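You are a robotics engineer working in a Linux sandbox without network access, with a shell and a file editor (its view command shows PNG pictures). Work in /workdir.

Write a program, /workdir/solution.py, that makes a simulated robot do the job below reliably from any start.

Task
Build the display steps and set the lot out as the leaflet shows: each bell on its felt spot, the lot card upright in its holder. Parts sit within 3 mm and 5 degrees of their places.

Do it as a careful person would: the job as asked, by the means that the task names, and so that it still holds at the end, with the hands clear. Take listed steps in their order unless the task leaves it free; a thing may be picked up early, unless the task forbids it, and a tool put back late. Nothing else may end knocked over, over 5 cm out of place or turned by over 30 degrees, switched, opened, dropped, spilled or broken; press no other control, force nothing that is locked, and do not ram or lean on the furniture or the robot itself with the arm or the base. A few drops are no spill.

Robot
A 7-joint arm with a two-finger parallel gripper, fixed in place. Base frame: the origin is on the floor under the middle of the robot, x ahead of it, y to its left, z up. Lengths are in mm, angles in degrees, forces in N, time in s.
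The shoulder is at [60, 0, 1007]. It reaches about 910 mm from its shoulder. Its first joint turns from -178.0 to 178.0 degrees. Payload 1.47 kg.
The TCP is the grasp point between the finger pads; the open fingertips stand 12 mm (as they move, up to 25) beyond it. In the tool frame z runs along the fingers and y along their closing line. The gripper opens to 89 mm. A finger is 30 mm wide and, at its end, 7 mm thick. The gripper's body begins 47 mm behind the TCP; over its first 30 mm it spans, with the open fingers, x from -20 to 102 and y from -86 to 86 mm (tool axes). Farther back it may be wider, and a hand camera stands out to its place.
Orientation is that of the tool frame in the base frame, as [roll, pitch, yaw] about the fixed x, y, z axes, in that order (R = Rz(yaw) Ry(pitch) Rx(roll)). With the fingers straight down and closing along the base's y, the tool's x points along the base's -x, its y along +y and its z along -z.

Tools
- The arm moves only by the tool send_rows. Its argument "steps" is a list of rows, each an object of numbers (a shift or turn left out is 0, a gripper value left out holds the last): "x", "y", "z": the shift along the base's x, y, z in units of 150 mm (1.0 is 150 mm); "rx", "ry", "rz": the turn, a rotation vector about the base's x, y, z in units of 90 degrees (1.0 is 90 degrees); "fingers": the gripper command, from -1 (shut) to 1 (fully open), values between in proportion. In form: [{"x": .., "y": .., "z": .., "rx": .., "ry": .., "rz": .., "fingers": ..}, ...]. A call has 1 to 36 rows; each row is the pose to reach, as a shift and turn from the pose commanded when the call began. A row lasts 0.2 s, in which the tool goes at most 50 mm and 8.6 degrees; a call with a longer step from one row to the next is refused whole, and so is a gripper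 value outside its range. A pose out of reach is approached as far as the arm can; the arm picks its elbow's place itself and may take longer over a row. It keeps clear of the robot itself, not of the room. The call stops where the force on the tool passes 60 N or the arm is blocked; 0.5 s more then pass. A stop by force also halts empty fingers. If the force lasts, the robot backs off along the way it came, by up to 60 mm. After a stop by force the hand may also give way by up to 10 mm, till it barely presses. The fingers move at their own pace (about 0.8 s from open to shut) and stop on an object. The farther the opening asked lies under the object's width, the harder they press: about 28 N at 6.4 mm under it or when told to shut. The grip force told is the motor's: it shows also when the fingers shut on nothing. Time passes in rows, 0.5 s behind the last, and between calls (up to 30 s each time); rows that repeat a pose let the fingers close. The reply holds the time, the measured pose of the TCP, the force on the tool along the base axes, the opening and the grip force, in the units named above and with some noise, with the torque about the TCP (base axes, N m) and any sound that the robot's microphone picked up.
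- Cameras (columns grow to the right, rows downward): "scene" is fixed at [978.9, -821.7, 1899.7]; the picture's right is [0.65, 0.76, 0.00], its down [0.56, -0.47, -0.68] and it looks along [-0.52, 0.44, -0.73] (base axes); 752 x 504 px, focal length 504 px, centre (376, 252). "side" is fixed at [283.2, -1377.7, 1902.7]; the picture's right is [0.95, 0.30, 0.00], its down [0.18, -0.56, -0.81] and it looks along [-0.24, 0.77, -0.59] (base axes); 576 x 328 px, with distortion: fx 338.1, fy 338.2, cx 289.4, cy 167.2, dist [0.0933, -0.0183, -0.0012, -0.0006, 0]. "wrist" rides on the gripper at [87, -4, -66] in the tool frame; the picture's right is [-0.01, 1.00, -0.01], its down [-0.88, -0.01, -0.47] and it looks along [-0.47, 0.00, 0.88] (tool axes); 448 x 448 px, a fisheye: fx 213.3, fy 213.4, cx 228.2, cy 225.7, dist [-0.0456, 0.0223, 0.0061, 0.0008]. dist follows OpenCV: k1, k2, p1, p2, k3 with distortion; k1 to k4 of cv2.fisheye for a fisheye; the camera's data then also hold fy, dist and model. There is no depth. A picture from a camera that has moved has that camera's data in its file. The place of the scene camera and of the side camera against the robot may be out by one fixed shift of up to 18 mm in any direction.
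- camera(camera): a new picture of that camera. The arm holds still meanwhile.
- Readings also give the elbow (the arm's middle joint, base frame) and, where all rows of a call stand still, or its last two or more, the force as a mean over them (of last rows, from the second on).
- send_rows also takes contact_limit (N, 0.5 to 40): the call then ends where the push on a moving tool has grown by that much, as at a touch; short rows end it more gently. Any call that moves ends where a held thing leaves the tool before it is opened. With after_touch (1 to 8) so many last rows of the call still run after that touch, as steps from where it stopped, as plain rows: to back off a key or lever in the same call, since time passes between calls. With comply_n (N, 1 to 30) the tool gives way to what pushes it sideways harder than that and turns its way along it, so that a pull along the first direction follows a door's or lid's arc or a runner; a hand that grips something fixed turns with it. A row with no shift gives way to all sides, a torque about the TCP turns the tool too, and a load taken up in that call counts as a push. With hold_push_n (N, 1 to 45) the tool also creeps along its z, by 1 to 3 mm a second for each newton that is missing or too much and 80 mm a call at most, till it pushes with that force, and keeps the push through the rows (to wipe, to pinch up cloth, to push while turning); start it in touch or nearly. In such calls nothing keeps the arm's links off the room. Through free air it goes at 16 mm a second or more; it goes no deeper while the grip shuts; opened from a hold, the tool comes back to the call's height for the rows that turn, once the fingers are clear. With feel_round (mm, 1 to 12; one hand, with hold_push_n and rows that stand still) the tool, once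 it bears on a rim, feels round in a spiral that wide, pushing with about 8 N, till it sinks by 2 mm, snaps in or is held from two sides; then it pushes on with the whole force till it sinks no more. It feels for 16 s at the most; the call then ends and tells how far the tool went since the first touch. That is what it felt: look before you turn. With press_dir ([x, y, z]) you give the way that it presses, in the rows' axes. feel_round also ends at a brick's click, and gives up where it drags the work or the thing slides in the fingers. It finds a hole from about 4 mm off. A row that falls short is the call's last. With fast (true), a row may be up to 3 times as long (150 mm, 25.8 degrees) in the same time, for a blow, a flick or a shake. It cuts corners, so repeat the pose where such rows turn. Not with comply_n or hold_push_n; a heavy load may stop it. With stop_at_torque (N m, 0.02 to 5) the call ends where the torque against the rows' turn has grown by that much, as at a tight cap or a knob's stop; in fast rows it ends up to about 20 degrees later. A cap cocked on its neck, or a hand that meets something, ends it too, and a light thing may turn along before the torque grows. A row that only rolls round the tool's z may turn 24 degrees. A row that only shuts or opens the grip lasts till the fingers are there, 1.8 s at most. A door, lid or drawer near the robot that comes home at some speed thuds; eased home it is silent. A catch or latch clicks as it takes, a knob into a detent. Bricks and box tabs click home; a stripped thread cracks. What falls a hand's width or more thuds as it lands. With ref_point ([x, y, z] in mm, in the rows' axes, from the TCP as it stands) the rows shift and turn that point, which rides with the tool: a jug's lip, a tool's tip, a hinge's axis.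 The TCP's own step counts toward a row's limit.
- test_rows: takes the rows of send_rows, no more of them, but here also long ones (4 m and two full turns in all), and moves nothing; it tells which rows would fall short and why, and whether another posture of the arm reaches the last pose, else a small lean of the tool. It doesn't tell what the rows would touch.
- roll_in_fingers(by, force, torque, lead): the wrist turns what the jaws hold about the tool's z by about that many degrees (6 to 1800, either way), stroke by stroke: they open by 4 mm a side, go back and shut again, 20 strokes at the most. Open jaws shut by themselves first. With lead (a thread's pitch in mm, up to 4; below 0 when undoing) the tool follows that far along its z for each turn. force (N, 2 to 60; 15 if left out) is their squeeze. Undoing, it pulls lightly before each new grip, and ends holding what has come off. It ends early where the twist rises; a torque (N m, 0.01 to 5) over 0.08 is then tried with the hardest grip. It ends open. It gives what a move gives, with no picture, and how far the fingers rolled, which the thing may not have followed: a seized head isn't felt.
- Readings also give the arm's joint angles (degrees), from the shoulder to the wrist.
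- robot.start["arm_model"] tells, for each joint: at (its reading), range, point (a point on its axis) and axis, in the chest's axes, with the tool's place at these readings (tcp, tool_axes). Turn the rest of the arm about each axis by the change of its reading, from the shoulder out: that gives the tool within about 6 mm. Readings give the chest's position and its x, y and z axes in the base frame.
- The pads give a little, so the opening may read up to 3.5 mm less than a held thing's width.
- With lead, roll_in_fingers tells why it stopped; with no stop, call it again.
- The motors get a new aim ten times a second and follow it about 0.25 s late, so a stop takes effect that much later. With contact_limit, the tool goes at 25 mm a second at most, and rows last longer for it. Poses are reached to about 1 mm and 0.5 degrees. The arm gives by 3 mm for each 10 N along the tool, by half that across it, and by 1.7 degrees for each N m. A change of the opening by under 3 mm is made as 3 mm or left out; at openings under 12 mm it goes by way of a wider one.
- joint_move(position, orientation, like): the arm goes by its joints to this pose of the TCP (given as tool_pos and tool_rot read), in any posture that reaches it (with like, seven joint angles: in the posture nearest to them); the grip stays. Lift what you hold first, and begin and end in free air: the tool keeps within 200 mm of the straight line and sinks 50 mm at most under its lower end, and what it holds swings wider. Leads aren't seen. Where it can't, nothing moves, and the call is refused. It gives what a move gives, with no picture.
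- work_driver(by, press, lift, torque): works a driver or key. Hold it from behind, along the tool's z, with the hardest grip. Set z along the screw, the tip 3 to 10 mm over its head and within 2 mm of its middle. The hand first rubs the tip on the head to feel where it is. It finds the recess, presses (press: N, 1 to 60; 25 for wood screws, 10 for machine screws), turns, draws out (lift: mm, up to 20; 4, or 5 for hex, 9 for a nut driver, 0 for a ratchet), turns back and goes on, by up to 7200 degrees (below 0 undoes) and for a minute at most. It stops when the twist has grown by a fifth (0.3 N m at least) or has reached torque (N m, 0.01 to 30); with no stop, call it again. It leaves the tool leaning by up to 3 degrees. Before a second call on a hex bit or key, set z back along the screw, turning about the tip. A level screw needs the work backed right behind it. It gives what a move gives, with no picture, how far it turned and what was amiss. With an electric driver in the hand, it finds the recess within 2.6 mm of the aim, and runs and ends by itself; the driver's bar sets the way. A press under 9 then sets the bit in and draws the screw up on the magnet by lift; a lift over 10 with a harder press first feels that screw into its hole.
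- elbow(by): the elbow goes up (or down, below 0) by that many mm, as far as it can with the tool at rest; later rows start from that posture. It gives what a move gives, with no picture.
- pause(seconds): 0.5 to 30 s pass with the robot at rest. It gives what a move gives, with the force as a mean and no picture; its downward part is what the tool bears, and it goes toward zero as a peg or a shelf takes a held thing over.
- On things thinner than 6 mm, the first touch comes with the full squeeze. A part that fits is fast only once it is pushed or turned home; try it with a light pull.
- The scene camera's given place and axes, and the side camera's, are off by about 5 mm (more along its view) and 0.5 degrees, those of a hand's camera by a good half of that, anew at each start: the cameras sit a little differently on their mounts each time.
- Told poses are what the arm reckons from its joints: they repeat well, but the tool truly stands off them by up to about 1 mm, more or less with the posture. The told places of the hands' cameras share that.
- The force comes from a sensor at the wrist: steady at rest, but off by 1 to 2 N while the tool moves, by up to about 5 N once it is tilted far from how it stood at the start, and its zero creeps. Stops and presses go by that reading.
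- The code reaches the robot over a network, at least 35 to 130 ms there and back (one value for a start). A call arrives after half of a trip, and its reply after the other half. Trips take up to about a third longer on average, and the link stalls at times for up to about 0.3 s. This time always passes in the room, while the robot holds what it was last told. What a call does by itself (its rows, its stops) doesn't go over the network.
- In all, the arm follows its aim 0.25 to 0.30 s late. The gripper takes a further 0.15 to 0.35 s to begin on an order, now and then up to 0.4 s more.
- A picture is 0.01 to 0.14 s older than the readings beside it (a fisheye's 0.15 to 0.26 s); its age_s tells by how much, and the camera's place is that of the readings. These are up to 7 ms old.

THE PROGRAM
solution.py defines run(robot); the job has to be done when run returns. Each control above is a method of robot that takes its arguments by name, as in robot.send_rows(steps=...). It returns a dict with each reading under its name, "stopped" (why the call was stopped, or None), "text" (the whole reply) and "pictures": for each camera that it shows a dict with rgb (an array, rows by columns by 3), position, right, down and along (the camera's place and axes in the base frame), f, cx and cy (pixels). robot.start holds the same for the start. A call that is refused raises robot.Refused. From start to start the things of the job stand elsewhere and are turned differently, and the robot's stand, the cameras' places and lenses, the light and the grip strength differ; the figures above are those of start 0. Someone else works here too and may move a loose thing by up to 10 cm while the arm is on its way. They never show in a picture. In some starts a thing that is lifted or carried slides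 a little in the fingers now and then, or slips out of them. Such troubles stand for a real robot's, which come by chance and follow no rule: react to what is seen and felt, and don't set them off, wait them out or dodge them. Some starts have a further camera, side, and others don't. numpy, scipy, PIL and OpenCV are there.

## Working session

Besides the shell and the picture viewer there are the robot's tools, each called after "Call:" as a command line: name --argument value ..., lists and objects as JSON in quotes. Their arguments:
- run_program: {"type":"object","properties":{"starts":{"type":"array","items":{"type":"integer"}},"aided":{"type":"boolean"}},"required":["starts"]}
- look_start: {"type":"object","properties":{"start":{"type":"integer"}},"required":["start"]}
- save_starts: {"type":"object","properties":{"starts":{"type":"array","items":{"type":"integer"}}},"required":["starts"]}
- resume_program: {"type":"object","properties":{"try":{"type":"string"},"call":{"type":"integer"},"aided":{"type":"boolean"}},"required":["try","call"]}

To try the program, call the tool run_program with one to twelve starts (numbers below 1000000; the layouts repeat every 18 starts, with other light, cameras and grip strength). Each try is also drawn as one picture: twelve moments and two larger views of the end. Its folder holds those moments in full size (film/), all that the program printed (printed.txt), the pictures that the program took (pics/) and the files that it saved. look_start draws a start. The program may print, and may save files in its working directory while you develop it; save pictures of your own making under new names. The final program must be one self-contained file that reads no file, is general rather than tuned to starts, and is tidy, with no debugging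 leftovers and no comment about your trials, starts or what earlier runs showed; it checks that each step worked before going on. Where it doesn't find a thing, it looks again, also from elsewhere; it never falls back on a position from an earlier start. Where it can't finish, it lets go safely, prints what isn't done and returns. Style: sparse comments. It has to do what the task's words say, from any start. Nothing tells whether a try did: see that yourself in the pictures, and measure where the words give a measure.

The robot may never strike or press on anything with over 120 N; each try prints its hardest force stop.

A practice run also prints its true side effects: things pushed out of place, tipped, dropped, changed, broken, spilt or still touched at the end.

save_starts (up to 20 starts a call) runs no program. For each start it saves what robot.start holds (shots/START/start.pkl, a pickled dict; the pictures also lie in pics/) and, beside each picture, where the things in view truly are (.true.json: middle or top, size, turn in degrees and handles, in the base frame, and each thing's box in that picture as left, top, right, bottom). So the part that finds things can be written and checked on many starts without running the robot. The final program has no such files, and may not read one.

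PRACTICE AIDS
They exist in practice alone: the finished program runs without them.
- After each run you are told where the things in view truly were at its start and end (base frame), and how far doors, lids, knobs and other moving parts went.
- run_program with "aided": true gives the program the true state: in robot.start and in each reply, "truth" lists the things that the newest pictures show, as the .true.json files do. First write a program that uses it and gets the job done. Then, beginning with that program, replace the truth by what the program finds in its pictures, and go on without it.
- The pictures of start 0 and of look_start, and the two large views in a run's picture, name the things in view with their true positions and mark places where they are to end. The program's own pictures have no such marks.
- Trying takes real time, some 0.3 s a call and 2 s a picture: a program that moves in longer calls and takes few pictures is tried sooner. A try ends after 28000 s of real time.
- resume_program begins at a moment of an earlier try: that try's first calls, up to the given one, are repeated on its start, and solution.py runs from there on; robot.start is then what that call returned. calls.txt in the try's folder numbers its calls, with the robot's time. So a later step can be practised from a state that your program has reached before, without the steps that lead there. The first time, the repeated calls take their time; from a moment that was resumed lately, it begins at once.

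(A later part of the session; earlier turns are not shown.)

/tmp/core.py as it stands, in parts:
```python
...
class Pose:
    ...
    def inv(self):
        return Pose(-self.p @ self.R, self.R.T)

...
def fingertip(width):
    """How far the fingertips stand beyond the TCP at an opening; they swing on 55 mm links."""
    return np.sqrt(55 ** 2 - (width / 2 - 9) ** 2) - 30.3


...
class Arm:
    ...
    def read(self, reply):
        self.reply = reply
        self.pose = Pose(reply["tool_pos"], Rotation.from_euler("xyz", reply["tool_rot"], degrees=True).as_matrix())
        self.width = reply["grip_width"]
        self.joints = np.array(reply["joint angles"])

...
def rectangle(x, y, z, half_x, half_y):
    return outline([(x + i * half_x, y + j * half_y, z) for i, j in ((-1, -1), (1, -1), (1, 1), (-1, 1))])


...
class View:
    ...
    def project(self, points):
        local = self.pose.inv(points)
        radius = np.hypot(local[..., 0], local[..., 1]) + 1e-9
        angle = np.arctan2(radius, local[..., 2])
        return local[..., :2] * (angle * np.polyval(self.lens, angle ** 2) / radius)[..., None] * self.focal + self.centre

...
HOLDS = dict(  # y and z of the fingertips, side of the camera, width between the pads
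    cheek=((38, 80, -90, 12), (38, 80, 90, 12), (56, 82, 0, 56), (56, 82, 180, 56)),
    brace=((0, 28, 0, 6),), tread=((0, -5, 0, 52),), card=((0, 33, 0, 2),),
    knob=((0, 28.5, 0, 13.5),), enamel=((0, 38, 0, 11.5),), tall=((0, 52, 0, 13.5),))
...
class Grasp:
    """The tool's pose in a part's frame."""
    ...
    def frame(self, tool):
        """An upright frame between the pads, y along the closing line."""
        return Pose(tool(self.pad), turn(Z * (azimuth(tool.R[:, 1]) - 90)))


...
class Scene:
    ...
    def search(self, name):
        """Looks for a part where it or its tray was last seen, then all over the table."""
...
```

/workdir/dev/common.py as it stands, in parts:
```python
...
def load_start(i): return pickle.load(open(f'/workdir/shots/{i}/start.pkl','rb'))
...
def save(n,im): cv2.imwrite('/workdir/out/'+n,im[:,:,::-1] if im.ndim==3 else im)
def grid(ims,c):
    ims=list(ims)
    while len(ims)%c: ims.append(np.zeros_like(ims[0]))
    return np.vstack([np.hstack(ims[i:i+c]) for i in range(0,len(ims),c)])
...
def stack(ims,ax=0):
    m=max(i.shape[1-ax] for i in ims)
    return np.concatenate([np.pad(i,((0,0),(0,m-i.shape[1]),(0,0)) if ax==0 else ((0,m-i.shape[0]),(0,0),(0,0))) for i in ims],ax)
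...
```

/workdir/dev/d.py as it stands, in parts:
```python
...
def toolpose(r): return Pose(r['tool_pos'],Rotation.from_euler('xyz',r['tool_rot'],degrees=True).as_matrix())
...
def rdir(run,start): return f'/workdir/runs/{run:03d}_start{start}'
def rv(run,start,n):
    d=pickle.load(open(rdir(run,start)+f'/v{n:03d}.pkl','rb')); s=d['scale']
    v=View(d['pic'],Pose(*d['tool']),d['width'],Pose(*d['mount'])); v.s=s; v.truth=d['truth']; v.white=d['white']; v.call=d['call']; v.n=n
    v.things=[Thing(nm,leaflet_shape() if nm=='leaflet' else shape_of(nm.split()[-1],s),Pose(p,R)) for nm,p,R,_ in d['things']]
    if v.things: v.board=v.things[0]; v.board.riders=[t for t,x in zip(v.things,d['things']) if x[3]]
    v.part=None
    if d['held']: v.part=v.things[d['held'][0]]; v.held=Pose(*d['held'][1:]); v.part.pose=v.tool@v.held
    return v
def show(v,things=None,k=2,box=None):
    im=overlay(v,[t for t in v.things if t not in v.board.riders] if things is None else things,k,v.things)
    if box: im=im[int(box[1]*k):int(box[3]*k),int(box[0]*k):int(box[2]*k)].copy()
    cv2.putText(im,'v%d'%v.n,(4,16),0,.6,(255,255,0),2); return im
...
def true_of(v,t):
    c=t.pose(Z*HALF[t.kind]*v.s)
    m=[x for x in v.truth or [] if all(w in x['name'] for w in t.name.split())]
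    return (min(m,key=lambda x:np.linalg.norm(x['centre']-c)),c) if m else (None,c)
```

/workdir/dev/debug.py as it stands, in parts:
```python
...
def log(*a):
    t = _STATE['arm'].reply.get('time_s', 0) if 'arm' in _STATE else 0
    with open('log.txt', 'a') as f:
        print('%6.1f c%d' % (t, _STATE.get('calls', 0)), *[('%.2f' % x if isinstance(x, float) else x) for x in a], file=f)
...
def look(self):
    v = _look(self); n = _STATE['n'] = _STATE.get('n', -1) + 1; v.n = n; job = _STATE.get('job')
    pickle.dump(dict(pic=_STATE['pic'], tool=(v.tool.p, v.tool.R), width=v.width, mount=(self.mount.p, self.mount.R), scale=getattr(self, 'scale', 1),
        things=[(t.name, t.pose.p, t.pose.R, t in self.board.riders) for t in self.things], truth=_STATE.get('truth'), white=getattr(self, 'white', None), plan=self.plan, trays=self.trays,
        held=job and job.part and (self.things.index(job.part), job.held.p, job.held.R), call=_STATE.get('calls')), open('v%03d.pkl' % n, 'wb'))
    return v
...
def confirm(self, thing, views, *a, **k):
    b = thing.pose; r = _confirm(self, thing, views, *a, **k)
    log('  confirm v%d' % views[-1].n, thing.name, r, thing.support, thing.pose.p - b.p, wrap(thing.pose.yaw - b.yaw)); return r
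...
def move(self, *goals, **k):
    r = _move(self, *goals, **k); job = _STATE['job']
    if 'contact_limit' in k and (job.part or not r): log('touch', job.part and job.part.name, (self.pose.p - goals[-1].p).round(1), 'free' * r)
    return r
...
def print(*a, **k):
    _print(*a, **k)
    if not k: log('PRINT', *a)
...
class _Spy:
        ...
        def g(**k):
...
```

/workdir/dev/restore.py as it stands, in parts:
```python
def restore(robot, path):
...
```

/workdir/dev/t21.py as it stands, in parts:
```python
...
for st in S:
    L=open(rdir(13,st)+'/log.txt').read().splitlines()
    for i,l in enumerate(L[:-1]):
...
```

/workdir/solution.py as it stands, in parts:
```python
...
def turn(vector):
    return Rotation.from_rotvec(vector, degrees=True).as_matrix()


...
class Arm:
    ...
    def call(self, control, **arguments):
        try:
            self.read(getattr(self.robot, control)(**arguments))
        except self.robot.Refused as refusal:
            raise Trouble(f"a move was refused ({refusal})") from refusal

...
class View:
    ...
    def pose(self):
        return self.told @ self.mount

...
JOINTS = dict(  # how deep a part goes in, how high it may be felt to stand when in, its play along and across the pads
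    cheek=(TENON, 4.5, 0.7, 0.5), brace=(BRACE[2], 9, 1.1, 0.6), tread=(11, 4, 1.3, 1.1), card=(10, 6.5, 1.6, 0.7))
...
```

View /workdir/out/a.png

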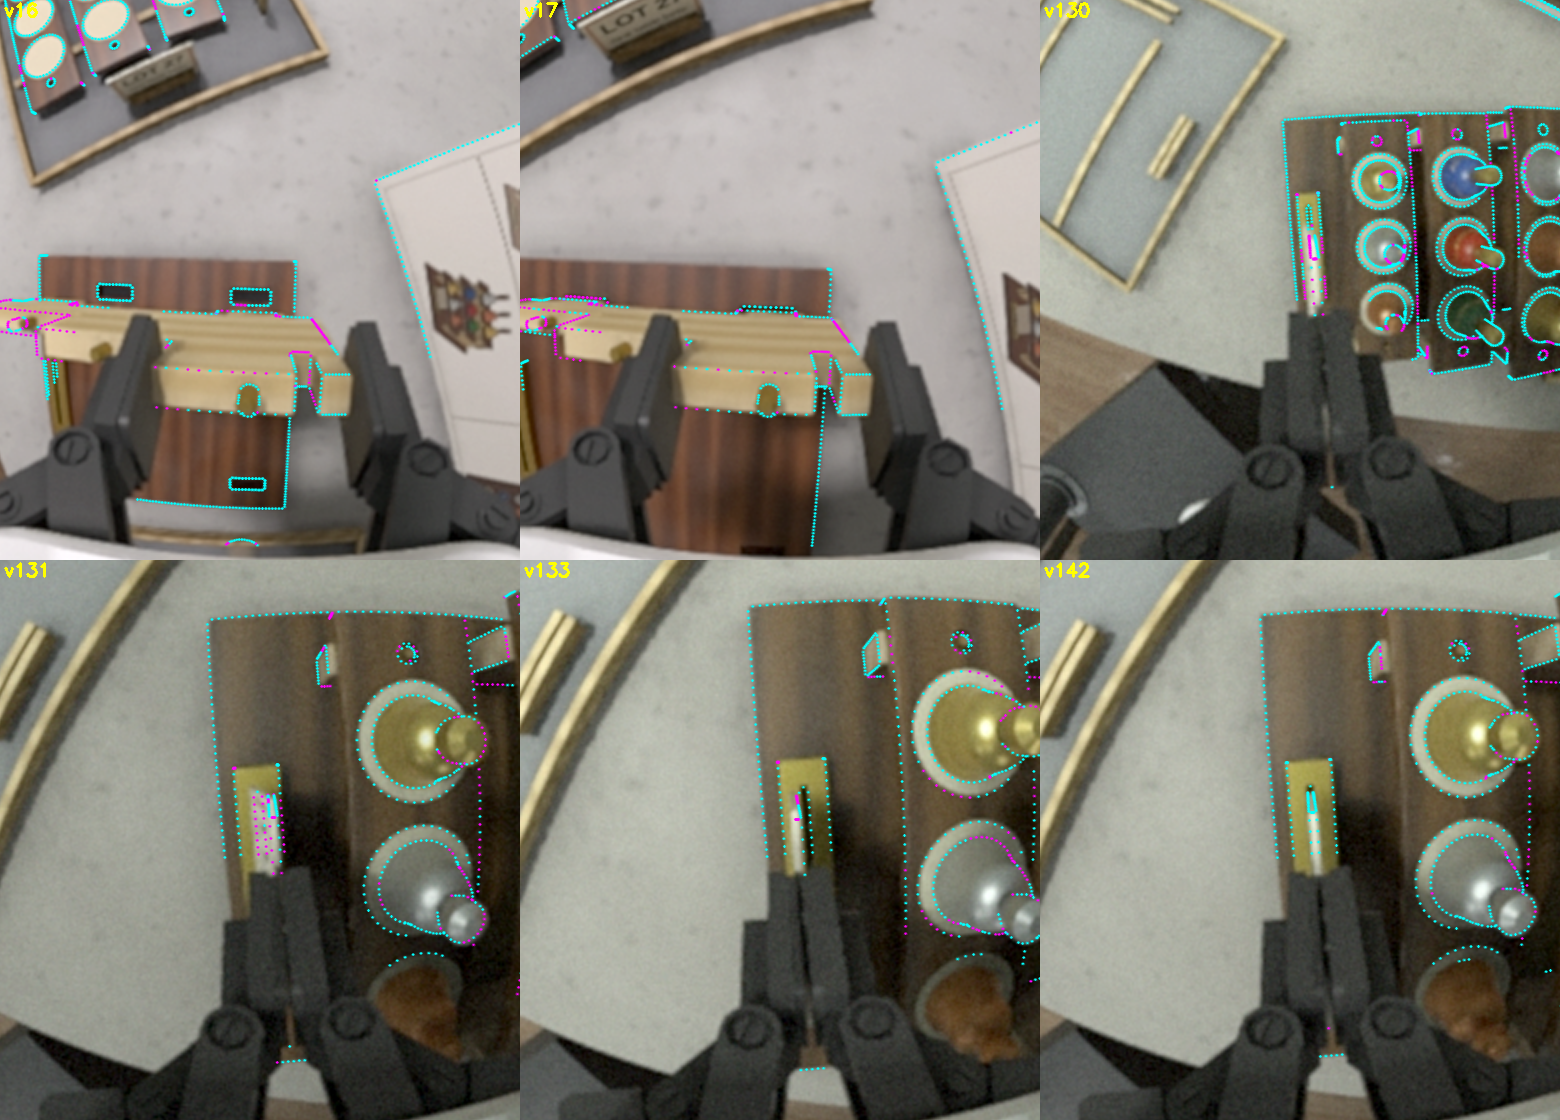

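```bash
cd /workdir/dev && cat > hops.py <<'E'
from d import *
import re,sys
import matplotlib; matplotlib.use('Agg')
E
python3 hops.py 2>&1 | tail -1; cat > hops.py <<'E'
from d import *
import re,sys
def poses(run,st):
    P={}
    for l in open(rdir(run,st)+'/replies.txt'):
        m=re.search(r'tool_pos: (\[.*?\]) \| tool_rot: (\[.*?\])',l)
        if m: P[int(l.split()[0])]=toolpose(dict(tool_pos=eval(m[1]),tool_rot=eval(m[2])))
    return P
run=int(sys.argv[1]); kind=sys.argv[2]; ims=[]
for st in eval(sys.argv[3]):
    P=poses(run,st); L=open(rdir(run,st)+'/log.txt').read().splitlines(); T=[]
    for l in L:
        w=l.split()
        if w[2:4]==['pick',kind]: T=[]; lean=w[7]
        if w[2:4]==['touch',kind]: T.append(int(w[1][1:]))
        if w[2]=='held' and w[4]==kind: n=int(w[3][1:])
        if w[2]=='sits1' and w[3]==kind: break
    else: continue
    v=rv(run,st,n); ref=P[T[-1]]@v.held; h=dict(card=35,brace=84)[kind]
    F=Pose(ref.p,Grasp('knob',HOLDS['knob'][0],0,1).frame(v.tool).R); ends=(ref.inv@F)([(-h,0,0),(h,0,0)])
    im=np.full((300,400,3),255,np.uint8)
    for k in range(-6,7): cv2.line(im,(200+k*30,0),(200+k*30,300),(220,)*3); cv2.line(im,(0,150+k*60),(400,150+k*60),(220,)*3)
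    for k,c in enumerate(T):
        e=(F.inv@P[c]@v.held)(ends); x=200+e[:,0].mean()*30
        cv2.line(im,(int(x-10),int(150-e[0,1]*60)),(int(x+10),int(150-e[1,1]*60)),(0,160,0) if c==T[-1] else (0,0,255) if k==0 else (255,0,0),2,cv2.LINE_AA)
    cv2.putText(im,f'{st} n={len(T)} lean {lean}',(3,15),0,.5,0,1); ims.append(im)
save('a.png',grid(ims,4))
E
python3 hops.py 13 card "[5,13,16,12]" && cp ../out/a.png ../out/b.png && python3 hops.py 13 brace "[5,17,1,6]" && python3 -c "
import cv2,numpy as np
cv2.imwrite('../out/a.png',np.vstack([cv2.imread('../out/b.png'),cv2.imread('../out/a.png')]))"; grep -h "pick card\|pick brace" ../runs/013_*/log.txt | cut -c13-
```

```text
ModuleNotFoundError: No module named 'matplotlib'
pick brace w -0.28 lean 0 side 0 [ 0.6  0.2 -0.2]
pick card w 0.11 lean 30 side 0 [-0.3  0.5 -0.2]
pick brace w 0.04 lean 0 side 0 [-0.1  0.4 -0.2]
pick card w -0.09 lean 0 side 0 [-0.   0.3 -0. ]
pick card w -0.09 lean 0 side 0 [0.2 0.6 0.6]
pick brace w -0.05 lean 0 side 0 [-0.4  0.5  0.3]
pick card w 0.18 lean 25 side 0 [-0.5  0.1 -0.2]
pick brace w 0.03 lean 10 side 0 [ 0.4  0.2 -0.1]
pick card w 0.04 lean 25 side 0 [0.3 0.3 0.9]
pick brace w 0.05 lean 0 side 0 [-0.5  0.6  0.4]
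pick brace w -0.19 lean 0 side 0 [0.  0.2 0.3]
pick card w 0.00 lean 30 side 0 [-0.   0.2  0.3]
pick brace w -0.05 lean 0 side 0 [-0.4  0.5  0.6]
pick card w 0.15 lean 30 side 0 [0.4 0.1 0.1]
pick brace w 0.13 lean 0 side 0 [-0.6 -0.3 -0.4]
pick brace w 0.13 lean 0 side 0 [ 0.1 -0.2 -0.4]
pick card w 0.31 lean 30 side 0 [ 0.8 -0.3  0.6]
pick brace w 0.05 lean 0 side 0 [ 0.2 -0.2  0.1]
pick card w 0.15 lean 30 side 0 [ 0.4 -0.3 -0.1]
pick brace w 0.17 lean 0 side 0 [0.2 0.3 0.4]
pick card w 0.22 lean 0 side 0 [-0.   0.2 -0.4]
pick brace w 0.08 lean 0 side 0 [ 0.1  0.1 -0.2]
pick card w 0.23 lean 30 side 0 [-0.5 -0.3 -0.2]
pick brace w 0.15 lean 0 side 0 [ 1.   0.  -0.2]
pick card w 0.05 lean 30 side 0 [-0.2  0.1  0.5]
```

View /workdir/out/a.png

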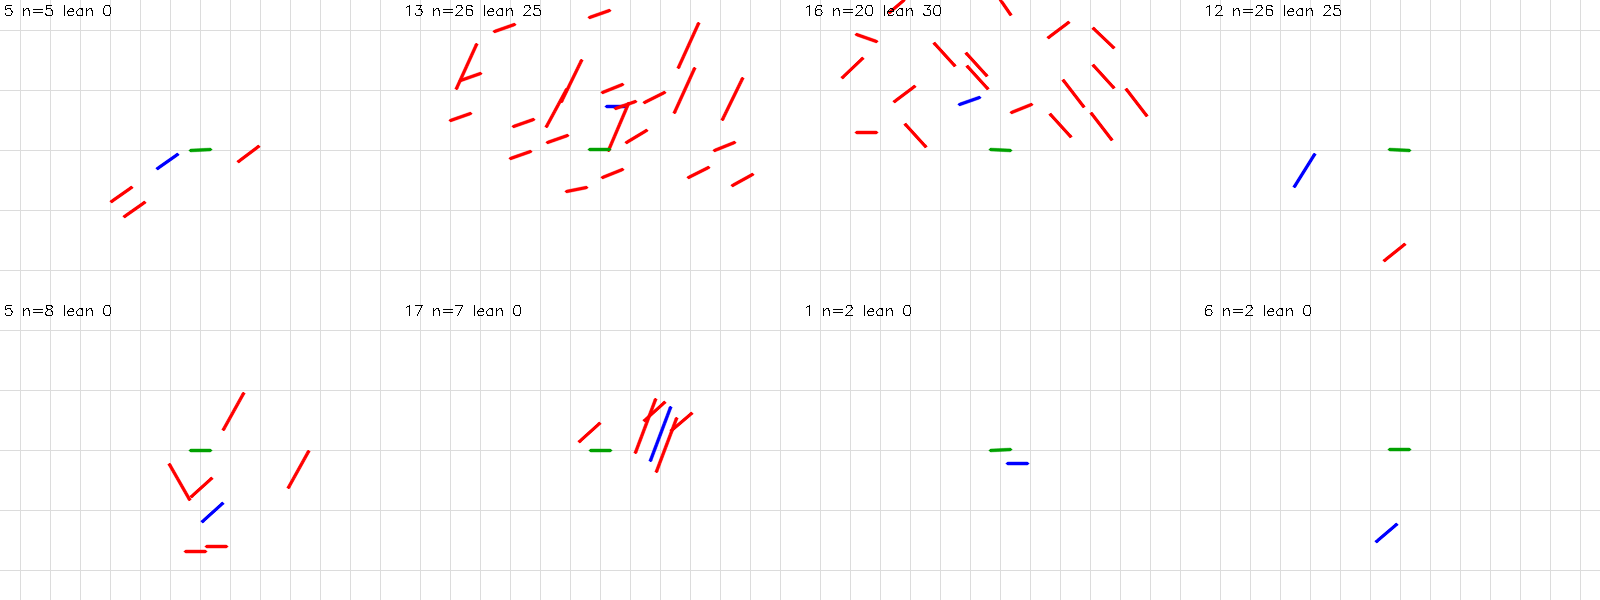

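```bash
cd /workdir && cat > dev/exp2.py <<'E'

def run(robot):
    job = restore(robot, PKL); sc, arm = job.scene, job.arm; s = sc.scale
    part = job.part; home = arm.pose; F = Grasp('knob', HOLDS['knob'][0], 0, 1).frame(home); depth = JOINTS[part.kind][0] * s
    for mode, a, b, yaw in TRIALS:
        arm.move(arm.aim + Z * (depth + 8), step=6)
        aim = F @ Pose((a, b, 0), turn(Z * yaw)) @ F.inv @ home
        arm.move(aim + Z * (depth + 5)); arm.move(aim + Z * -6, step=2.5, contact_limit=4)
        e0 = F.inv(arm.pose.p) - F.inv(home.p); t0 = arm.reply['time_s']
        arm.call('send_rows', steps=[{}] * 2, hold_push_n=mode[0], feel_round=mode[1], press_dir=[0, 0, -1]); arm.aim = arm.pose
        e1 = F.inv(arm.pose.p) - F.inv(home.p); txt = arm.reply['text'].splitlines()[-1]; f = np.array(arm.reply['contact_force']) @ F.R; dt = arm.reply['time_s'] - t0
        b0 = sc.board.pose; v = sc.look(); part.pose = v.tool @ job.held; sc.confirm(sc.board, [v]); mv = sc.board.pose.p - b0.p
        print(mode, a, b, yaw, e0.round(1), e1.round(1), f.round(0), '%.0fs' % dt, mv.round(1)[:2], txt[:130])
E
cat src/[1-9]*.py dev/debug.py dev/restore.py dev/exp2.py > solution.py; cat >> solution.py <<'E'
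PKL='/workdir/runs/010_start10/v134.pkl'
TRIALS=[(m,*o) for m in ((4,4),(8,4)) for o in ((0,1.3,0),(0,-1.3,0),(2.2,0,0),(-3,1,0),(0,1,.7))]
E
```

```text
(no output)
```

Call:
resume_program --try "010_start10" --call 600 --aided true

```text
start 10: the program ran to its end; ended at 980 s after 61 calls; force stops 0; side effects: none; picture: runs/014_start10/film.png
truly, at the start (base frame, mm): display board middle [547.0, 83.0, 758.0], turned -170.0 degrees; stepped cheek middle [793.0, -125.0, 809.0], turned -153.0 degrees; stepped cheek middle [835.0, -103.0, 809.0], turned -153.0 degrees; slotted brace middle [513.0, 472.0, 775.0], turned 109.0 degrees; display tread middle [323.0, 411.0, 763.0], turned 109.0 degrees; display tread middle [387.0, 427.0, 763.0], turned 109.0 degrees; display tread middle [457.0, 453.0, 763.0], turned 110.0 degrees; brass knob bell middle [665.0, -218.0, 773.0], turned 124.0 degrees; nickel knob bell middle [715.0, -193.0, 773.0], turned -113.0 degrees; copper knob bell middle [639.0, -148.0, 773.0], turned 107.0 degrees; blue enamel bell middle [776.0, -222.0, 782.0], turned -94.0 degrees; red enamel bell middle [695.0, -121.0, 782.0], turned -134.0 degrees; green enamel bell middle [617.0, -88.0, 782.0], turned -90.0 degrees; tall nickel bell middle [709.0, -54.0, 792.0], turned 94.0 degrees; tall copper bell middle [759.0, -140.0, 792.0], turned -141.0 degrees; tall brass bell middle [699.0, -261.0, 792.0], turned -124.0 degrees
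truly, at the end (base frame, mm): display board middle [547.0, 83.0, 758.0], turned -170.0 degrees; stepped cheek middle [632.0, 77.0, 807.0], turned -170.0 degrees; stepped cheek middle [470.0, 47.0, 807.0], turned -170.0 degrees; slotted brace middle [564.0, -8.0, 830.0], turned 11.0 degrees; display tread middle [541.0, 116.0, 793.0], turned 11.0 degrees; display tread middle [551.0, 62.0, 826.0], turned 11.0 degrees; display tread middle [562.0, 8.0, 859.0], turned 11.0 degrees; brass knob bell middle [591.0, 125.0, 819.0], turned -119.0 degrees; nickel knob bell middle [542.0, 115.0, 819.0], turned 2.0 degrees; copper knob bell middle [491.0, 107.0, 819.0], turned -137.0 degrees; blue enamel bell middle [602.0, 72.0, 861.0], turned -113.0 degrees; red enamel bell middle [551.0, 62.0, 861.0], turned -19.0 degrees; green enamel bell middle [501.0, 53.0, 861.0], turned 70.0 degrees; tall nickel bell middle [611.0, 17.0, 905.0], turned 105.0 degrees; tall copper bell middle [561.0, 9.0, 905.0], turned -130.0 degrees; tall brass bell middle [510.0, -1.0, 905.0], turned -114.0 degrees
(4, 4) 0 1.3 0 [0.4 1.2 9.7] [-0.3 -0.1 -0.1] [ 0. -0.  0.] 4s [0.1 0.1] stopped in row 2: it sank and bears again, or is held from two sides; the commanded pose is now the measured one
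(4, 4) 0 -1.3 0 [-0.1 -1.4  9.7] [-0.2  0.  -0.2] [-0. -0.  1.] 6s [-0.2 -0.1] stopped in row 2: it sank and bears again, or is held from two sides; the commanded pose is now the measured one
(4, 4) 2.2 0 0 [1.6 0.5 9.5] [-1.7  3.9  9.6] [-0. -3.  3.] 17s [ 0.1 -0. ] chest axes: [[1.0, 0.0, 0.0001], [0.0, 1.0, 0.0], [-0.0001, 0.0, 1.0]]
(4, 4) -3 1 0 [-2.6  3.4  9.8] [1.1 1.9 9.5] [2. 2. 4.] 17s [ 0.4 -0.1] chest axes: [[1.0, 0.0, 0.0001], [0.0, 1.0, 0.0001], [-0.0001, -0.0001, 1.0]]
(4, 4) 0 1 0.7 [-0.3 -1.6  9.4] [ 0.1  1.3 -0.3] [-1. -1.  0.] 9s [-0.3  0. ] stopped in row 2: it sank and bears again, or is held from two sides; the commanded pose is now the measured one
(8, 4) 0 1.3 0 [-0.3  1.3  9.3] [-3.7 -0.   1.7] [ 1. -0.  1.] 12s [0.1 0.2] stopped in row 2: it sank and bears again, or is held from two sides; the commanded pose is now the measured one
(8, 4) 0 -1.3 0 [-0.5 -1.7 11.4] [-2.6  0.2  4. ] [ 1. -0.  1.] 16s [ 0.1 -0.2] stopped in row 2: it sank and bears again, or is held from two sides; the commanded pose is now the measured one
(8, 4) 2.2 0 0 [ 1.2 -0.8 11.6] [ 8.  -1.4  6.8] [-2.  5.  8.] 17s [-0.2  0.2] chest axes: [[1.0, 0.0, 0.0001], [0.0, 1.0, 0.0002], [-0.0001, -0.0002, 1.0]]
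(8, 4) -3 1 0 [-0.1 -2.1 11.1] [-1.8 -7.5 10. ] [4. 1. 8.] 17s [0.2 0.2] chest axes: [[1.0, 0.0, 0.0002], [0.0, 1.0, 0.0001], [-0.0002, -0.0001, 1.0]]
(8, 4) 0 1 0.7 [-0.5  0.1  7.4] [-3.8  0.9  1.9] [-6. -6.  3.] 17s [-0.1 -0.1] chest axes: [[1.0, 0.0, -0.0001], [0.0, 1.0, -0.0001], [0.0001, 0.0001, 1.0]]
```

```bash
cd /workdir && cat > dev/exp2.py <<'E'

def run(robot):
    job = restore(robot, PKL); sc, arm = job.scene, job.arm; s = sc.scale
    part = job.part; home = arm.pose; F = Grasp('knob', HOLDS['knob'][0], 0, 1).frame(home); depth = JOINTS[part.kind][0] * s
    for press, a, b, yaw in TRIALS:
        arm.move(arm.aim + Z * (depth + 8), step=6)
        aim = F @ Pose((a, b, 0), turn(Z * yaw)) @ F.inv @ home
        arm.move(aim + Z * (depth + 5)); out = []
        for k in (0, 1, -1, 2, -2, 3, -3, 4, -4):
            at = aim + F.R @ Y * k * 0.7
            if k: arm.move(at + Z * (h - press), step=1)
            f = np.array(arm.reply['contact_force']) @ F.R
            arm.move(at + Z * -6, step=2.5, contact_limit=4); h = arm.pose.p[2] - aim.p[2]
            out.append('%.1f/%.0f,%.0f/%.1f' % ((F.inv(arm.pose.p) - F.inv(home.p))[1], f[1], f[2], h))
            if h < 4: break
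        b0 = sc.board.pose; v = sc.look(); part.pose = v.tool @ job.held; sc.confirm(sc.board, [v]); mv = sc.board.pose.p - b0.p
        print(press, a, b, yaw, mv.round(1)[:2], *out)
E
cat src/[1-9]*.py dev/debug.py dev/restore.py dev/exp2.py > solution.py; cat >> solution.py <<'E'
PKL='/workdir/runs/010_start10/v134.pkl'
TRIALS=[(m,*o) for m in (.5,1.) for o in ((0,1.3,0),(0,-1.3,0),(.3,2,0),(0,-1,-.5),(0,1,.5),(2.5,0,0),(0,0,0))]
E
```

```text
(no output)
```

Call:
resume_program --try "010_start10" --call 600 --aided true

```text
start 10: the program ran to its end; ended at 1098 s after 259 calls; force stops 0; side effects: none; picture: runs/015_start10/film.png
truly, at the start (base frame, mm): display board middle [547.0, 83.0, 758.0], turned -170.0 degrees; stepped cheek middle [793.0, -125.0, 809.0], turned -153.0 degrees; stepped cheek middle [835.0, -103.0, 809.0], turned -153.0 degrees; slotted brace middle [513.0, 472.0, 775.0], turned 109.0 degrees; display tread middle [323.0, 411.0, 763.0], turned 109.0 degrees; display tread middle [387.0, 427.0, 763.0], turned 109.0 degrees; display tread middle [457.0, 453.0, 763.0], turned 110.0 degrees; brass knob bell middle [665.0, -218.0, 773.0], turned 124.0 degrees; nickel knob bell middle [715.0, -193.0, 773.0], turned -113.0 degrees; copper knob bell middle [639.0, -148.0, 773.0], turned 107.0 degrees; blue enamel bell middle [776.0, -222.0, 782.0], turned -94.0 degrees; red enamel bell middle [695.0, -121.0, 782.0], turned -134.0 degrees; green enamel bell middle [617.0, -88.0, 782.0], turned -90.0 degrees; tall nickel bell middle [709.0, -54.0, 792.0], turned 94.0 degrees; tall copper bell middle [759.0, -140.0, 792.0], turned -141.0 degrees; tall brass bell middle [699.0, -261.0, 792.0], turned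 -124.0 degrees
truly, at the end (base frame, mm): display board middle [548.0, 83.0, 758.0], turned -170.0 degrees; stepped cheek middle [632.0, 77.0, 807.0], turned -170.0 degrees; stepped cheek middle [471.0, 47.0, 807.0], turned -170.0 degrees; slotted brace middle [564.0, -8.0, 830.0], turned 11.0 degrees; display tread middle [541.0, 116.0, 793.0], turned 11.0 degrees; display tread middle [551.0, 62.0, 826.0], turned 11.0 degrees; display tread middle [562.0, 8.0, 859.0], turned 10.0 degrees; brass knob bell middle [591.0, 125.0, 819.0], turned -119.0 degrees; nickel knob bell middle [542.0, 115.0, 819.0], turned 2.0 degrees; copper knob bell middle [492.0, 107.0, 819.0], turned -137.0 degrees; blue enamel bell middle [602.0, 72.0, 861.0], turned -113.0 degrees; red enamel bell middle [551.0, 62.0, 861.0], turned -19.0 degrees; green enamel bell middle [501.0, 54.0, 861.0], turned 70.0 degrees; tall nickel bell middle [611.0, 17.0, 905.0], turned 105.0 degrees; tall copper bell middle [561.0, 9.0, 905.0], turned -130.0 degrees; tall brass bell middle [511.0, 0.0, 905.0], turned -114.0 degrees
0.5 0 1.3 0 [-0.1  0. ] 1.1/-0,-0/9.7 2.0/-1,2/9.7 0.5/-0,0/-0.2
0.5 0 -1.3 0 [ 0.3 -0.2] -1.8/-0,0/9.5 0.1/-1,2/9.3 -1.1/2,0/6.0 -0.2/1,-0/-0.2
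0.5 0.3 2 0 [-0.   0.3] 1.3/-0,-0/9.8 2.3/-0,-0/9.5 1.4/1,2/9.7 3.5/-1,2/9.8 0.4/1,2/9.4 4.7/-1,2/9.6 -0.4/-0,-0/-0.2
0.5 0 -1 -0.5 [ 0.1 -0.3] -1.2/-0,-0/9.5 0.2/-0,1/9.2 -2.6/2,3/9.7 1.0/-1,0/0.1
0.5 0 1 0.5 [-0.2 -0.1] 0.8/-0,-0/9.7 1.9/-1,-0/9.5 -0.4/0,0/9.3 1.1/-3,2/9.5 0.7/-2,3/9.2 1.4/-5,2/9.0 0.8/-3,3/8.9 1.0/-5,-0/8.7 -0.9/1,0/8.6
0.5 2.5 0 0 [0.  0.4] -0.3/-0,-0/10.0 0.5/-0,-0/8.8 -0.2/-0,0/8.7 0.5/-1,2/8.9 -0.5/2,2/8.8 1.2/-2,2/8.9 -0.9/2,0/8.7 1.3/-2,2/8.4 -0.8/1,2/9.0
0.5 0 0 0 [0.1 0. ] -1.2/-0,-0/10.1 0.5/-1,0/8.7 -0.0/-0,0/8.7 1.0/-1,1/8.5 -1.1/0,2/8.8 1.3/-2,2/8.6 -1.1/2,1/8.4 1.6/-2,2/8.3 -1.3/2,2/8.5
1.0 0 1.3 0 [ 0.1 -0.4] 0.5/-1,0/8.2 1.0/-2,2/8.2 1.1/-1,2/8.3 1.3/-3,2/8.2 1.0/-3,3/8.3 1.4/-5,2/7.8 1.0/-3,2/8.0 1.3/-6,2/8.2 -0.6/1,2/8.0
1.0 0 -1.3 0 [-0.1  0.2] -2.0/-1,-1/10.7 -0.6/-1,2/10.6 -2.3/-0,2/10.9 0.1/-1,2/10.5 -2.3/1,2/11.0 0.5/-2,2/10.0 -1.1/4,2/9.4 -0.2/1,1/7.9 -1.0/6,3/8.0
1.0 0.3 2 0 [0.  0.2] 1.4/-0,-0/10.6 2.8/-1,2/10.5 1.4/0,3/10.8 3.4/-2,2/10.7 -0.4/1,3/10.2 4.9/-2,2/10.8 -0.2/1,3/10.7 4.7/-2,2/10.8 -0.4/1,2/10.1
1.0 0 -1 -0.5 [0.  0.1] -1.5/-0,0/10.8 0.1/-1,2/8.0 -0.7/1,3/7.9 -0.4/1,3/8.0 -1.3/3,2/8.1 -0.4/0,2/8.0 -1.1/3,3/7.9 -0.4/1,3/8.2 -0.8/4,3/7.9
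1.0 0 1 0.5 [ 0.1 -0. ] -1.1/-0,-1/10.7 0.8/-2,0/9.8 0.4/-1,0/7.9 0.7/-4,0/8.2 1.0/-3,1/7.7 1.2/-5,2/7.9 0.5/-3,2/7.9 1.3/-6,2/7.9 -0.8/2,2/7.5
1.0 2.5 0 0 [ 0.3 -0.1] -0.6/-1,-0/10.7 0.3/-0,-0/7.6 -0.2/0,3/7.8 0.8/-2,2/7.8 -0.7/1,2/7.7 1.3/-2,2/7.8 -0.9/1,2/7.8 0.8/-1,2/7.8 -0.7/2,2/7.6
1.0 0 0 0 [-0.2  0.1] -0.8/-0,0/11.5 0.4/-0,-0/7.4 -0.4/1,2/7.4 0.7/-2,3/7.5 -0.6/1,3/7.4 1.0/-2,2/7.2 -0.5/1,3/7.3 1.1/-2,3/7.0 -1.1/1,2/7.1
```

```bash
cd /workdir/dev && cat > slips.py <<'E'
from d import *
import re,sys
ims=[]
for run in eval(sys.argv[1]):
  for dd in sorted(glob.glob(f'/workdir/runs/{run:03d}_start*')):
    st=int(dd.split('start')[1]); L=open(dd+'/log.txt').read().splitlines(); R={int(l.split()[0]):l for l in open(dd+'/replies.txt')}
    pos=lambda c:np.array(eval(re.search(r'tool_pos: (\[.*?\])',R[c])[1])); tm=lambda c:float(re.search(r'time_s: (\S+)',R[c])[1])
    for l in L:
        w=l.split()
        if w[2:3]==['pick']: name=l.split('pick ')[1].split(' w ')[0]; c0=int(w[1][1:])
        if w[2:3]==['confirm']: n=int(w[3][1:])
        if 'left the tool' in l:
            c=int(w[1][1:]); v0=rv(run,st,n+1); v=rv(run,st,n+3); p=min([t for t in v0.things if t.name==name],key=lambda t:np.linalg.norm(t.pose.p-v0.tool.p)); t,cc=true_of(v,p)
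            print(st,name,'c',c,c-c0,(pos(c)-pos(c0-1)).round(),'%.1fs'%(tm(c)-tm(c0-1)),re.search(r'grip_width: \S+',R[c+1])[0],t and ((t['centre']-cc).round(),t['tilt']),'v',n+3)
            q=v.project(np.array(t['centre'] if t else cc,float)).clip(65,383); ims.append(show(v,[],3,(q[0]//1-65,q[1]//1-65,q[0]//1+65,q[1]//1+65)))
save('a.png',grid(ims,4))
E
python3 slips.py [13]
```

```text
11 card c 569 1 [ 0. -0. 40.] 1.6s grip_width: 0.0 None v 130
14 copper knob c 544 3 [ -1.  -0. 199.] 4.1s grip_width: 0.0 (array([ 50.,   1., -11.]), 104) v 123
17 brace c 126 2 [ -0.  -0. 101.] 3.1s grip_width: 0.0 (array([ 1., -1., -0.]), 0) v 34
6 red enamel c 393 3 [ -1.   0. 222.] 4.4s grip_width: 0.0 (array([1., 1., 1.]), 0) v 91
9 tread c 164 1 [-1. -0. 39.] 1.5s grip_width: 0.0 (array([3., 3., 1.]), 0) v 42
9 brass tall c 355 2 [ 0.  0. 46.] 2.3s grip_width: 0.0 (array([-1., -2.,  1.]), 0) v 83Traceback (most recent call last):
  File "/workdir/dev/slips.py", line 13, in <module>
    c=int(w[1][1:]); v0=rv(run,st,n+1); v=rv(run,st,n+3); p=min([t for t in v0.things if t.name==name],key=lambda t:np.linalg.norm(t.pose.p-v0.tool.p)); t,cc=true_of(v,p)
                                                            ~~~^^^^^^^^^^^^^^^^^^^^^^^^^^^^^^^^^^^^^^^^^^^^^^^^^^^^^^^^^^^^^^^^^^^^^^^^^^^^^^^^^^^^^^^^
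ValueError: min() iterable argument is empty
```

```bash
cd /workdir/dev && sed -i "s/if w\[2:3\]==\['confirm'\]: n=int(w\[3\]\[1:\])/if w[2:3]==['confirm']: n=int(w[3][1:]); m=n if w[4]!='board' else 0 or m/; s/v0=rv(run,st,n+1); v=rv(run,st,n+3)/v0=rv(run,st,m+1); v=rv(run,st,n+2+(n==m))/" slips.py && python3 slips.py [13] | tail -1; sed -n '611,624p' ../runs/013_start9/replies.txt | cut -c1-135; grep -h "held v" ../runs/013_start{1,9,11,17,13,14}/log.txt | grep SLID | grep -v "enamel\|knob" | awk '{k=$5$6; if($5!=p) print; p=$5}' | cut -c8-85 | head -30
```

```text
9 card c 623 8 [ 165. -297.   84.] 12.8s grip_width: 0.0 None v 143
611 send_rows {} time_s: 785.9 | tool_pos: [419.0, 365.0, 834.0] | tool_rot: [179.9, -30.1, 58.0] | contact_force: [0.9, 0.1, 0.6] | wr
612 send_rows {'contact_limit': 6} time_s: 788.2 | tool_pos: [418.9, 365.6, 794.2] | tool_rot: [179.9, -30.1, 58.0] | contact_force: [0
613 send_rows {} time_s: 789.7 | tool_pos: [419.1, 365.3, 794.1] | tool_rot: [179.9, -30.1, 58.0] | contact_force: [0.8, 0.0, 0.5] | me
614 pause {'seconds': 0.5} time_s: 790.8 | tool_pos: [419.1, 365.3, 794.1] | tool_rot: [179.9, -30.1, 58.0] | contact_force: [0.9, 0.1,
615 camera {'camera': 'wrist'} taken
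616 send_rows {} time_s: 792.4 | tool_pos: [418.7, 365.6, 833.5] | tool_rot: [179.9, -30.1, 58.0] | contact_force: [0.3, 0.4, 0.3] | wr
617 send_rows {} time_s: 793.7 | tool_pos: [419.5, 364.7, 893.7] | tool_rot: [179.9, -30.1, 58.0] | contact_force: [0.7, 0.0, 0.4] | wr
618 send_rows {} time_s: 795.1 | tool_pos: [419.1, 364.8, 1012.0] | tool_rot: [179.9, -30.1, 58.0] | contact_force: [0.5, 0.1, 0.5] | w
619 joint_move {} time_s: 797.7 | tool_pos: [584.7, 70.0, 1011.5] | tool_rot: [-180.0, -29.8, 45.8] | contact_force: [0.6, -0.1, 0.4] |
620 pause {'seconds': 0.5} time_s: 798.9 | tool_pos: [584.6, 69.9, 1011.5] | tool_rot: [180.0, -29.8, 45.7] | contact_force: [0.3, -0.1
621 camera {'camera': 'wrist'} taken
622 send_rows {} time_s: 801.1 | tool_pos: [583.9, 68.7, 1011.5] | tool_rot: [180.0, -29.9, 45.7] | contact_force: [0.5, -0.1, 0.4] | w
623 send_rows {} time_s: 803.6 | tool_pos: [584.0, 68.6, 877.8] | tool_rot: [179.8, -30.3, 45.8] | contact_force: [0.6, -0.4, 0.6] | wr
624 pause {'seconds': 0.5} time_s: 804.7 | tool_pos: [584.2, 68.5, 877.9] | tool_rot: [179.7, -30.2, 45.8] | contact_force: [0.4, 0.0, 
c58   held v16 cheek 0.49 [-0.3 -0.  -5.2] [ 0.  -0.6 -0.6] w 54.10 lag [-0.54
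c224   held v44 brace 0.79 [ 0.3 -0.2  4.4] [ 0.   2.9 -0. ] w 5.40 lag [-0.22
c263   held v52 tread 0.87 [-0.4  0.1 -2.8] [ 0.  -0.2  0. ] w 49.30 lag [ 0.2
c139   held v35 brace 0.89 [-0.5 -0.1  1.8] [ 0.  -3.1 -0. ] w 5.70 lag [-1.41
c90   held v23 cheek 0.76 [-0.  -0.2 -3.3] [-0.   0.  -0.1] w 55.60 lag [ 0.06
c140   held v35 brace 0.87 [-1.4 -0.  -0.5] [-0.  -3.   0.1] w 6.00 lag [-0.84
c170   held v41 tread 0.94 [-0.   0.  -4.5] [-0.  -0.3  0. ] w 51.60 lag [-0.2
c332   held v76 brass tall 0.77 [ 0.1  1.1 -5.9] [ 0.   2.6 -0. ] w 13.70 lag 
c245   held v55 tread 0.94 [ 0.   0.3 -4.4] [ 0.  -0.2 -0.1] w 49.30 lag [-0.0
```

View /workdir/out/a.png

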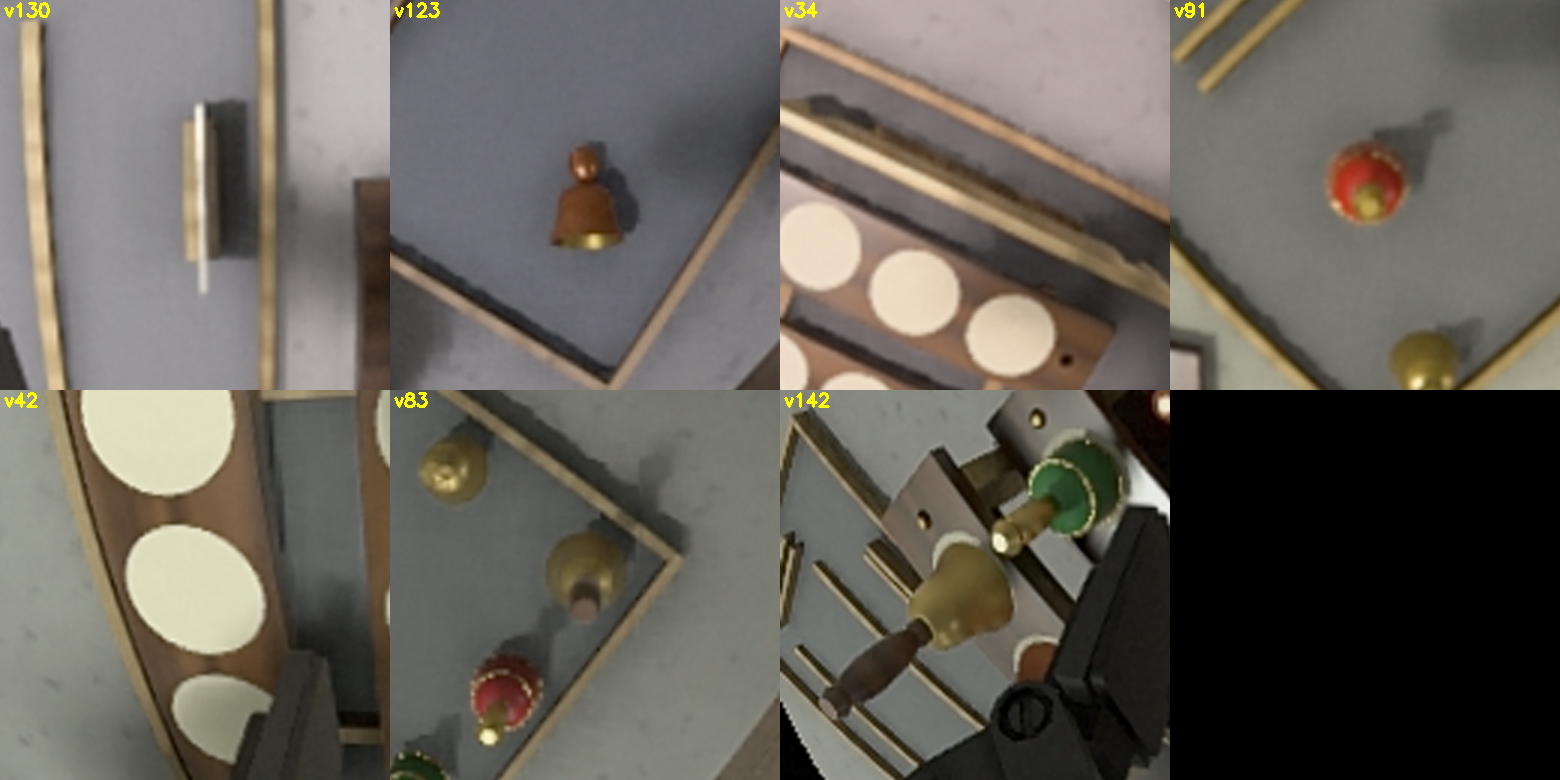

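View /workdir/runs/013_start9/film.png

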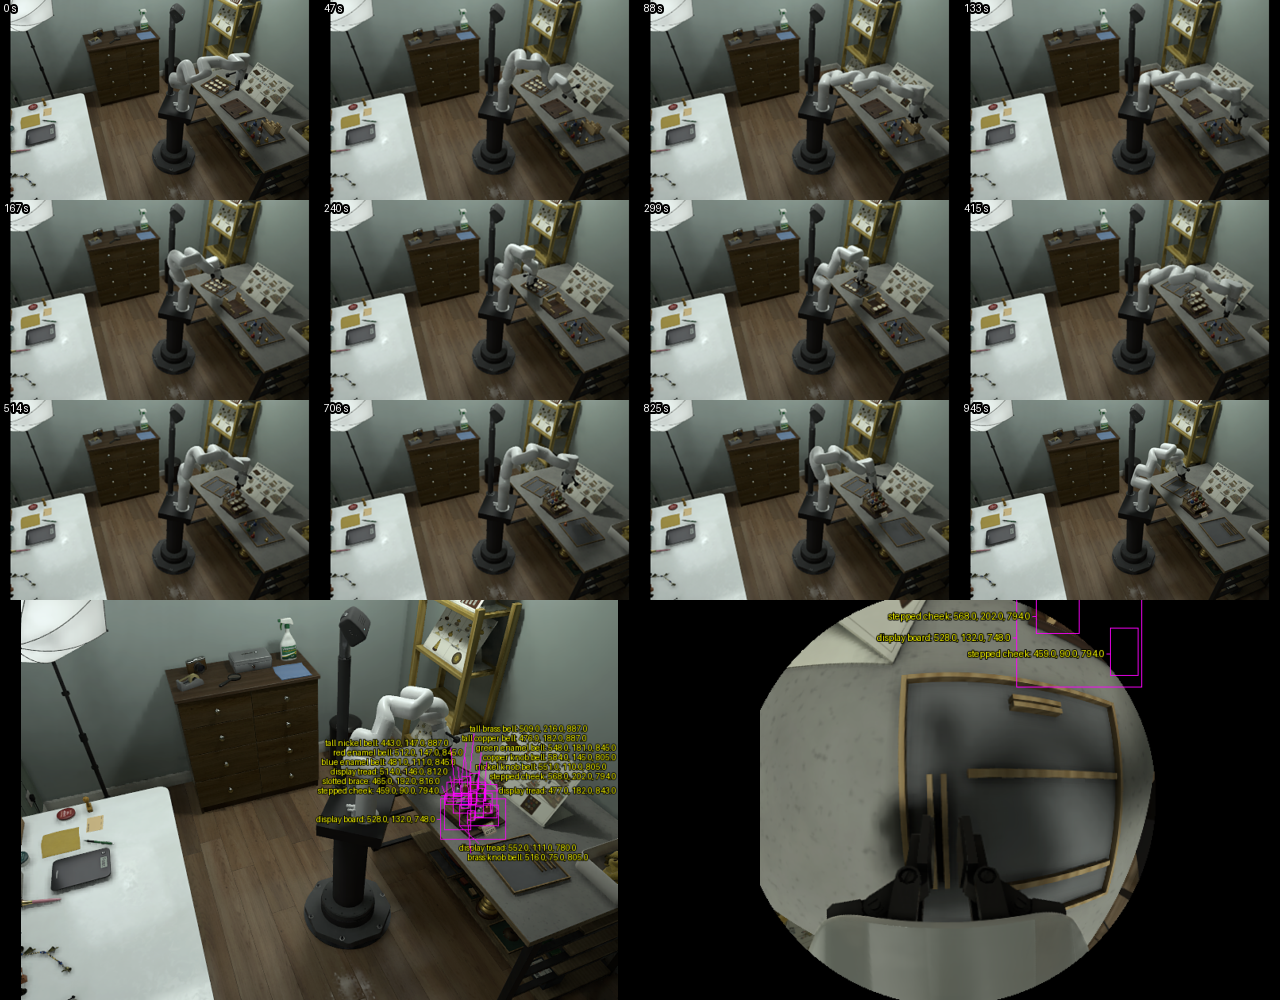

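```bash
cd /workdir/dev && cat > t23.py <<'E'
from d import *
ims=[]
for st,n in ((12,130),(12,52),(12,5)):
    v=rv(13,st,n); g=np.mgrid[35:-60:-.2,-5:99:.2]; P=v.tool(np.stack([0*g[0]+15,-g[1],g[0]],-1))
    im=cv2.remap(v.rgb,*np.moveaxis(v.project(P).astype(np.float32),-1,0),cv2.INTER_CUBIC); im=(255*(im.clip(0,255)/255)**.6).astype(np.uint8); o=im.copy()
    for k in range(0,100,10): cv2.line(o,((k+5)*5,0),((k+5)*5,999),(0,255,255)); cv2.line(o,(0,(k+5)*5),(999,(k+5)*5),(0,255,255))
    im=cv2.addWeighted(im,.8,o,.2,0); h,t=v.width/2,fingertip(v.width)
    for reach,end in ((7,0),(19,20),(40,42)): cv2.rectangle(im,(int((h+5)*5),int((35-t+end)*5)),(int((h+reach+5)*5),(35+47)*5),(255,0,0))
    cv2.putText(im,'w %.1f tip %.1f'%(v.width,t),(300,20),0,.6,(255,255,0),2); ims.append(im)
save('a.png',np.hstack(ims))
E
python3 t23.py; sed -n '704,714p' ../runs/013_start12/replies.txt | cut -c1-330 | sed 's/| wrist_torque[^|]*//; s/| joints allow[^|]*//; s/| finger_force[^|]*//; s/| contact_force[^|]*//'; python3 -c "
from d import *
m=load_start(0)['arm_model']; print(m['range'])"
```

```text
704 camera {'camera': 'wrist'} taken
705 send_rows {} time_s: 842.5 | tool_pos: [459.2, 162.6, 1010.7] | tool_rot: [-179.9, -22.1, 22.4] | grip_width: 88.8 | joint angles: [21.3, -24.4, 0.7, 141.1, 0.9, 41.2, -0.9] 
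706 joint_move {} time_s: 843.8 | tool_pos: [298.9, 198.6, 1010.2] | tool_rot: [179.8, -22.4, 22.8] | grip_width: 88.8 | joint angles: [42.6, -52.2, 1.9, 157.5, -8.2, 54.1, 25.0]
707 send_rows {} time_s: 844.8 | tool_pos: [299.0, 197.8, 968.1] | tool_rot: [179.8, -22.3, 22.8] | grip_width: 88.8 | joint angles: [42.0, -50.9, 2.2, 163.8, -8.6, 46.6, 25.7] 
708 pause {'seconds': 0.5} time_s: 845.9 | tool_pos: [298.9, 197.7, 968.2] | tool_rot: [179.8, -22.3, 22.8] | mean force: [0.48, -0.86, 0.05] | grip_width: 88.8 | joint angles: [42.0, -51.0, 2.2, 163.8, -8.6, 46.6, 25.7]
709 camera {'camera': 'wrist'} taken
710 pause {'seconds': 0.5} time_s: 848.9 | tool_pos: [298.9, 197.7, 968.2] | tool_rot: [179.8, -22.3, 22.8] | mean force: [0.45, -0.85, 0.08] | grip_width: 88.8 | joint angles: [42.0, -51.0, 2.2, 163.8, -8.6, 46.6, 25.7]
711 send_rows {} time_s: 849.7 | tool_pos: [298.9, 197.7, 968.2] | tool_rot: [179.8, -22.3, 22.8] | mean force: [0.46, -0.84, 0.07] | grip_width: 88.8 | joint angles: [42.0, -51.0, 2.2, 163.8, -8.6, 46.6, 25.7] 
712 send_rows {} time_s: 850.7 | tool_pos: [298.8, 197.6, 1010.2] | tool_rot: [179.8, -22.2, 22.8] | grip_width: 88.8 | joint angles: [42.2, -52.3, 2.1, 157.5, -7.7, 54.2, 24.4] 
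714 pause {'seconds': 0.5} time_s: 851.9 | tool_pos: [299.0, 197.7, 1010.1] | tool_rot: [179.8, -22.2, 22.8] | mean force: [0.42, -1.11, -0.09] | grip_width: 88.8 | joint angles: [42.1, -52.3, 2.1, 157.5, -7.7, 54.2, 24.4]
715 send_rows {} time_s: 852.7 | tool_pos: [299.0, 197.7, 1010.1] | tool_rot: [179.8, -22.2, 22.8] | mean force: [0.42, -1.12, -0.13] | grip_width: 88.8 | joint angles: [42.1, -52.3, 2.1, 157.5, -7.7, 54.2, 24.4] 
[[-175.0, 175.0], [-116.0, 118.0], [-175.0, 175.0], [-3.0, 181.0], [-175.0, 175.0], [-95.0, 178.0], [-175.0, 175.0]]
```

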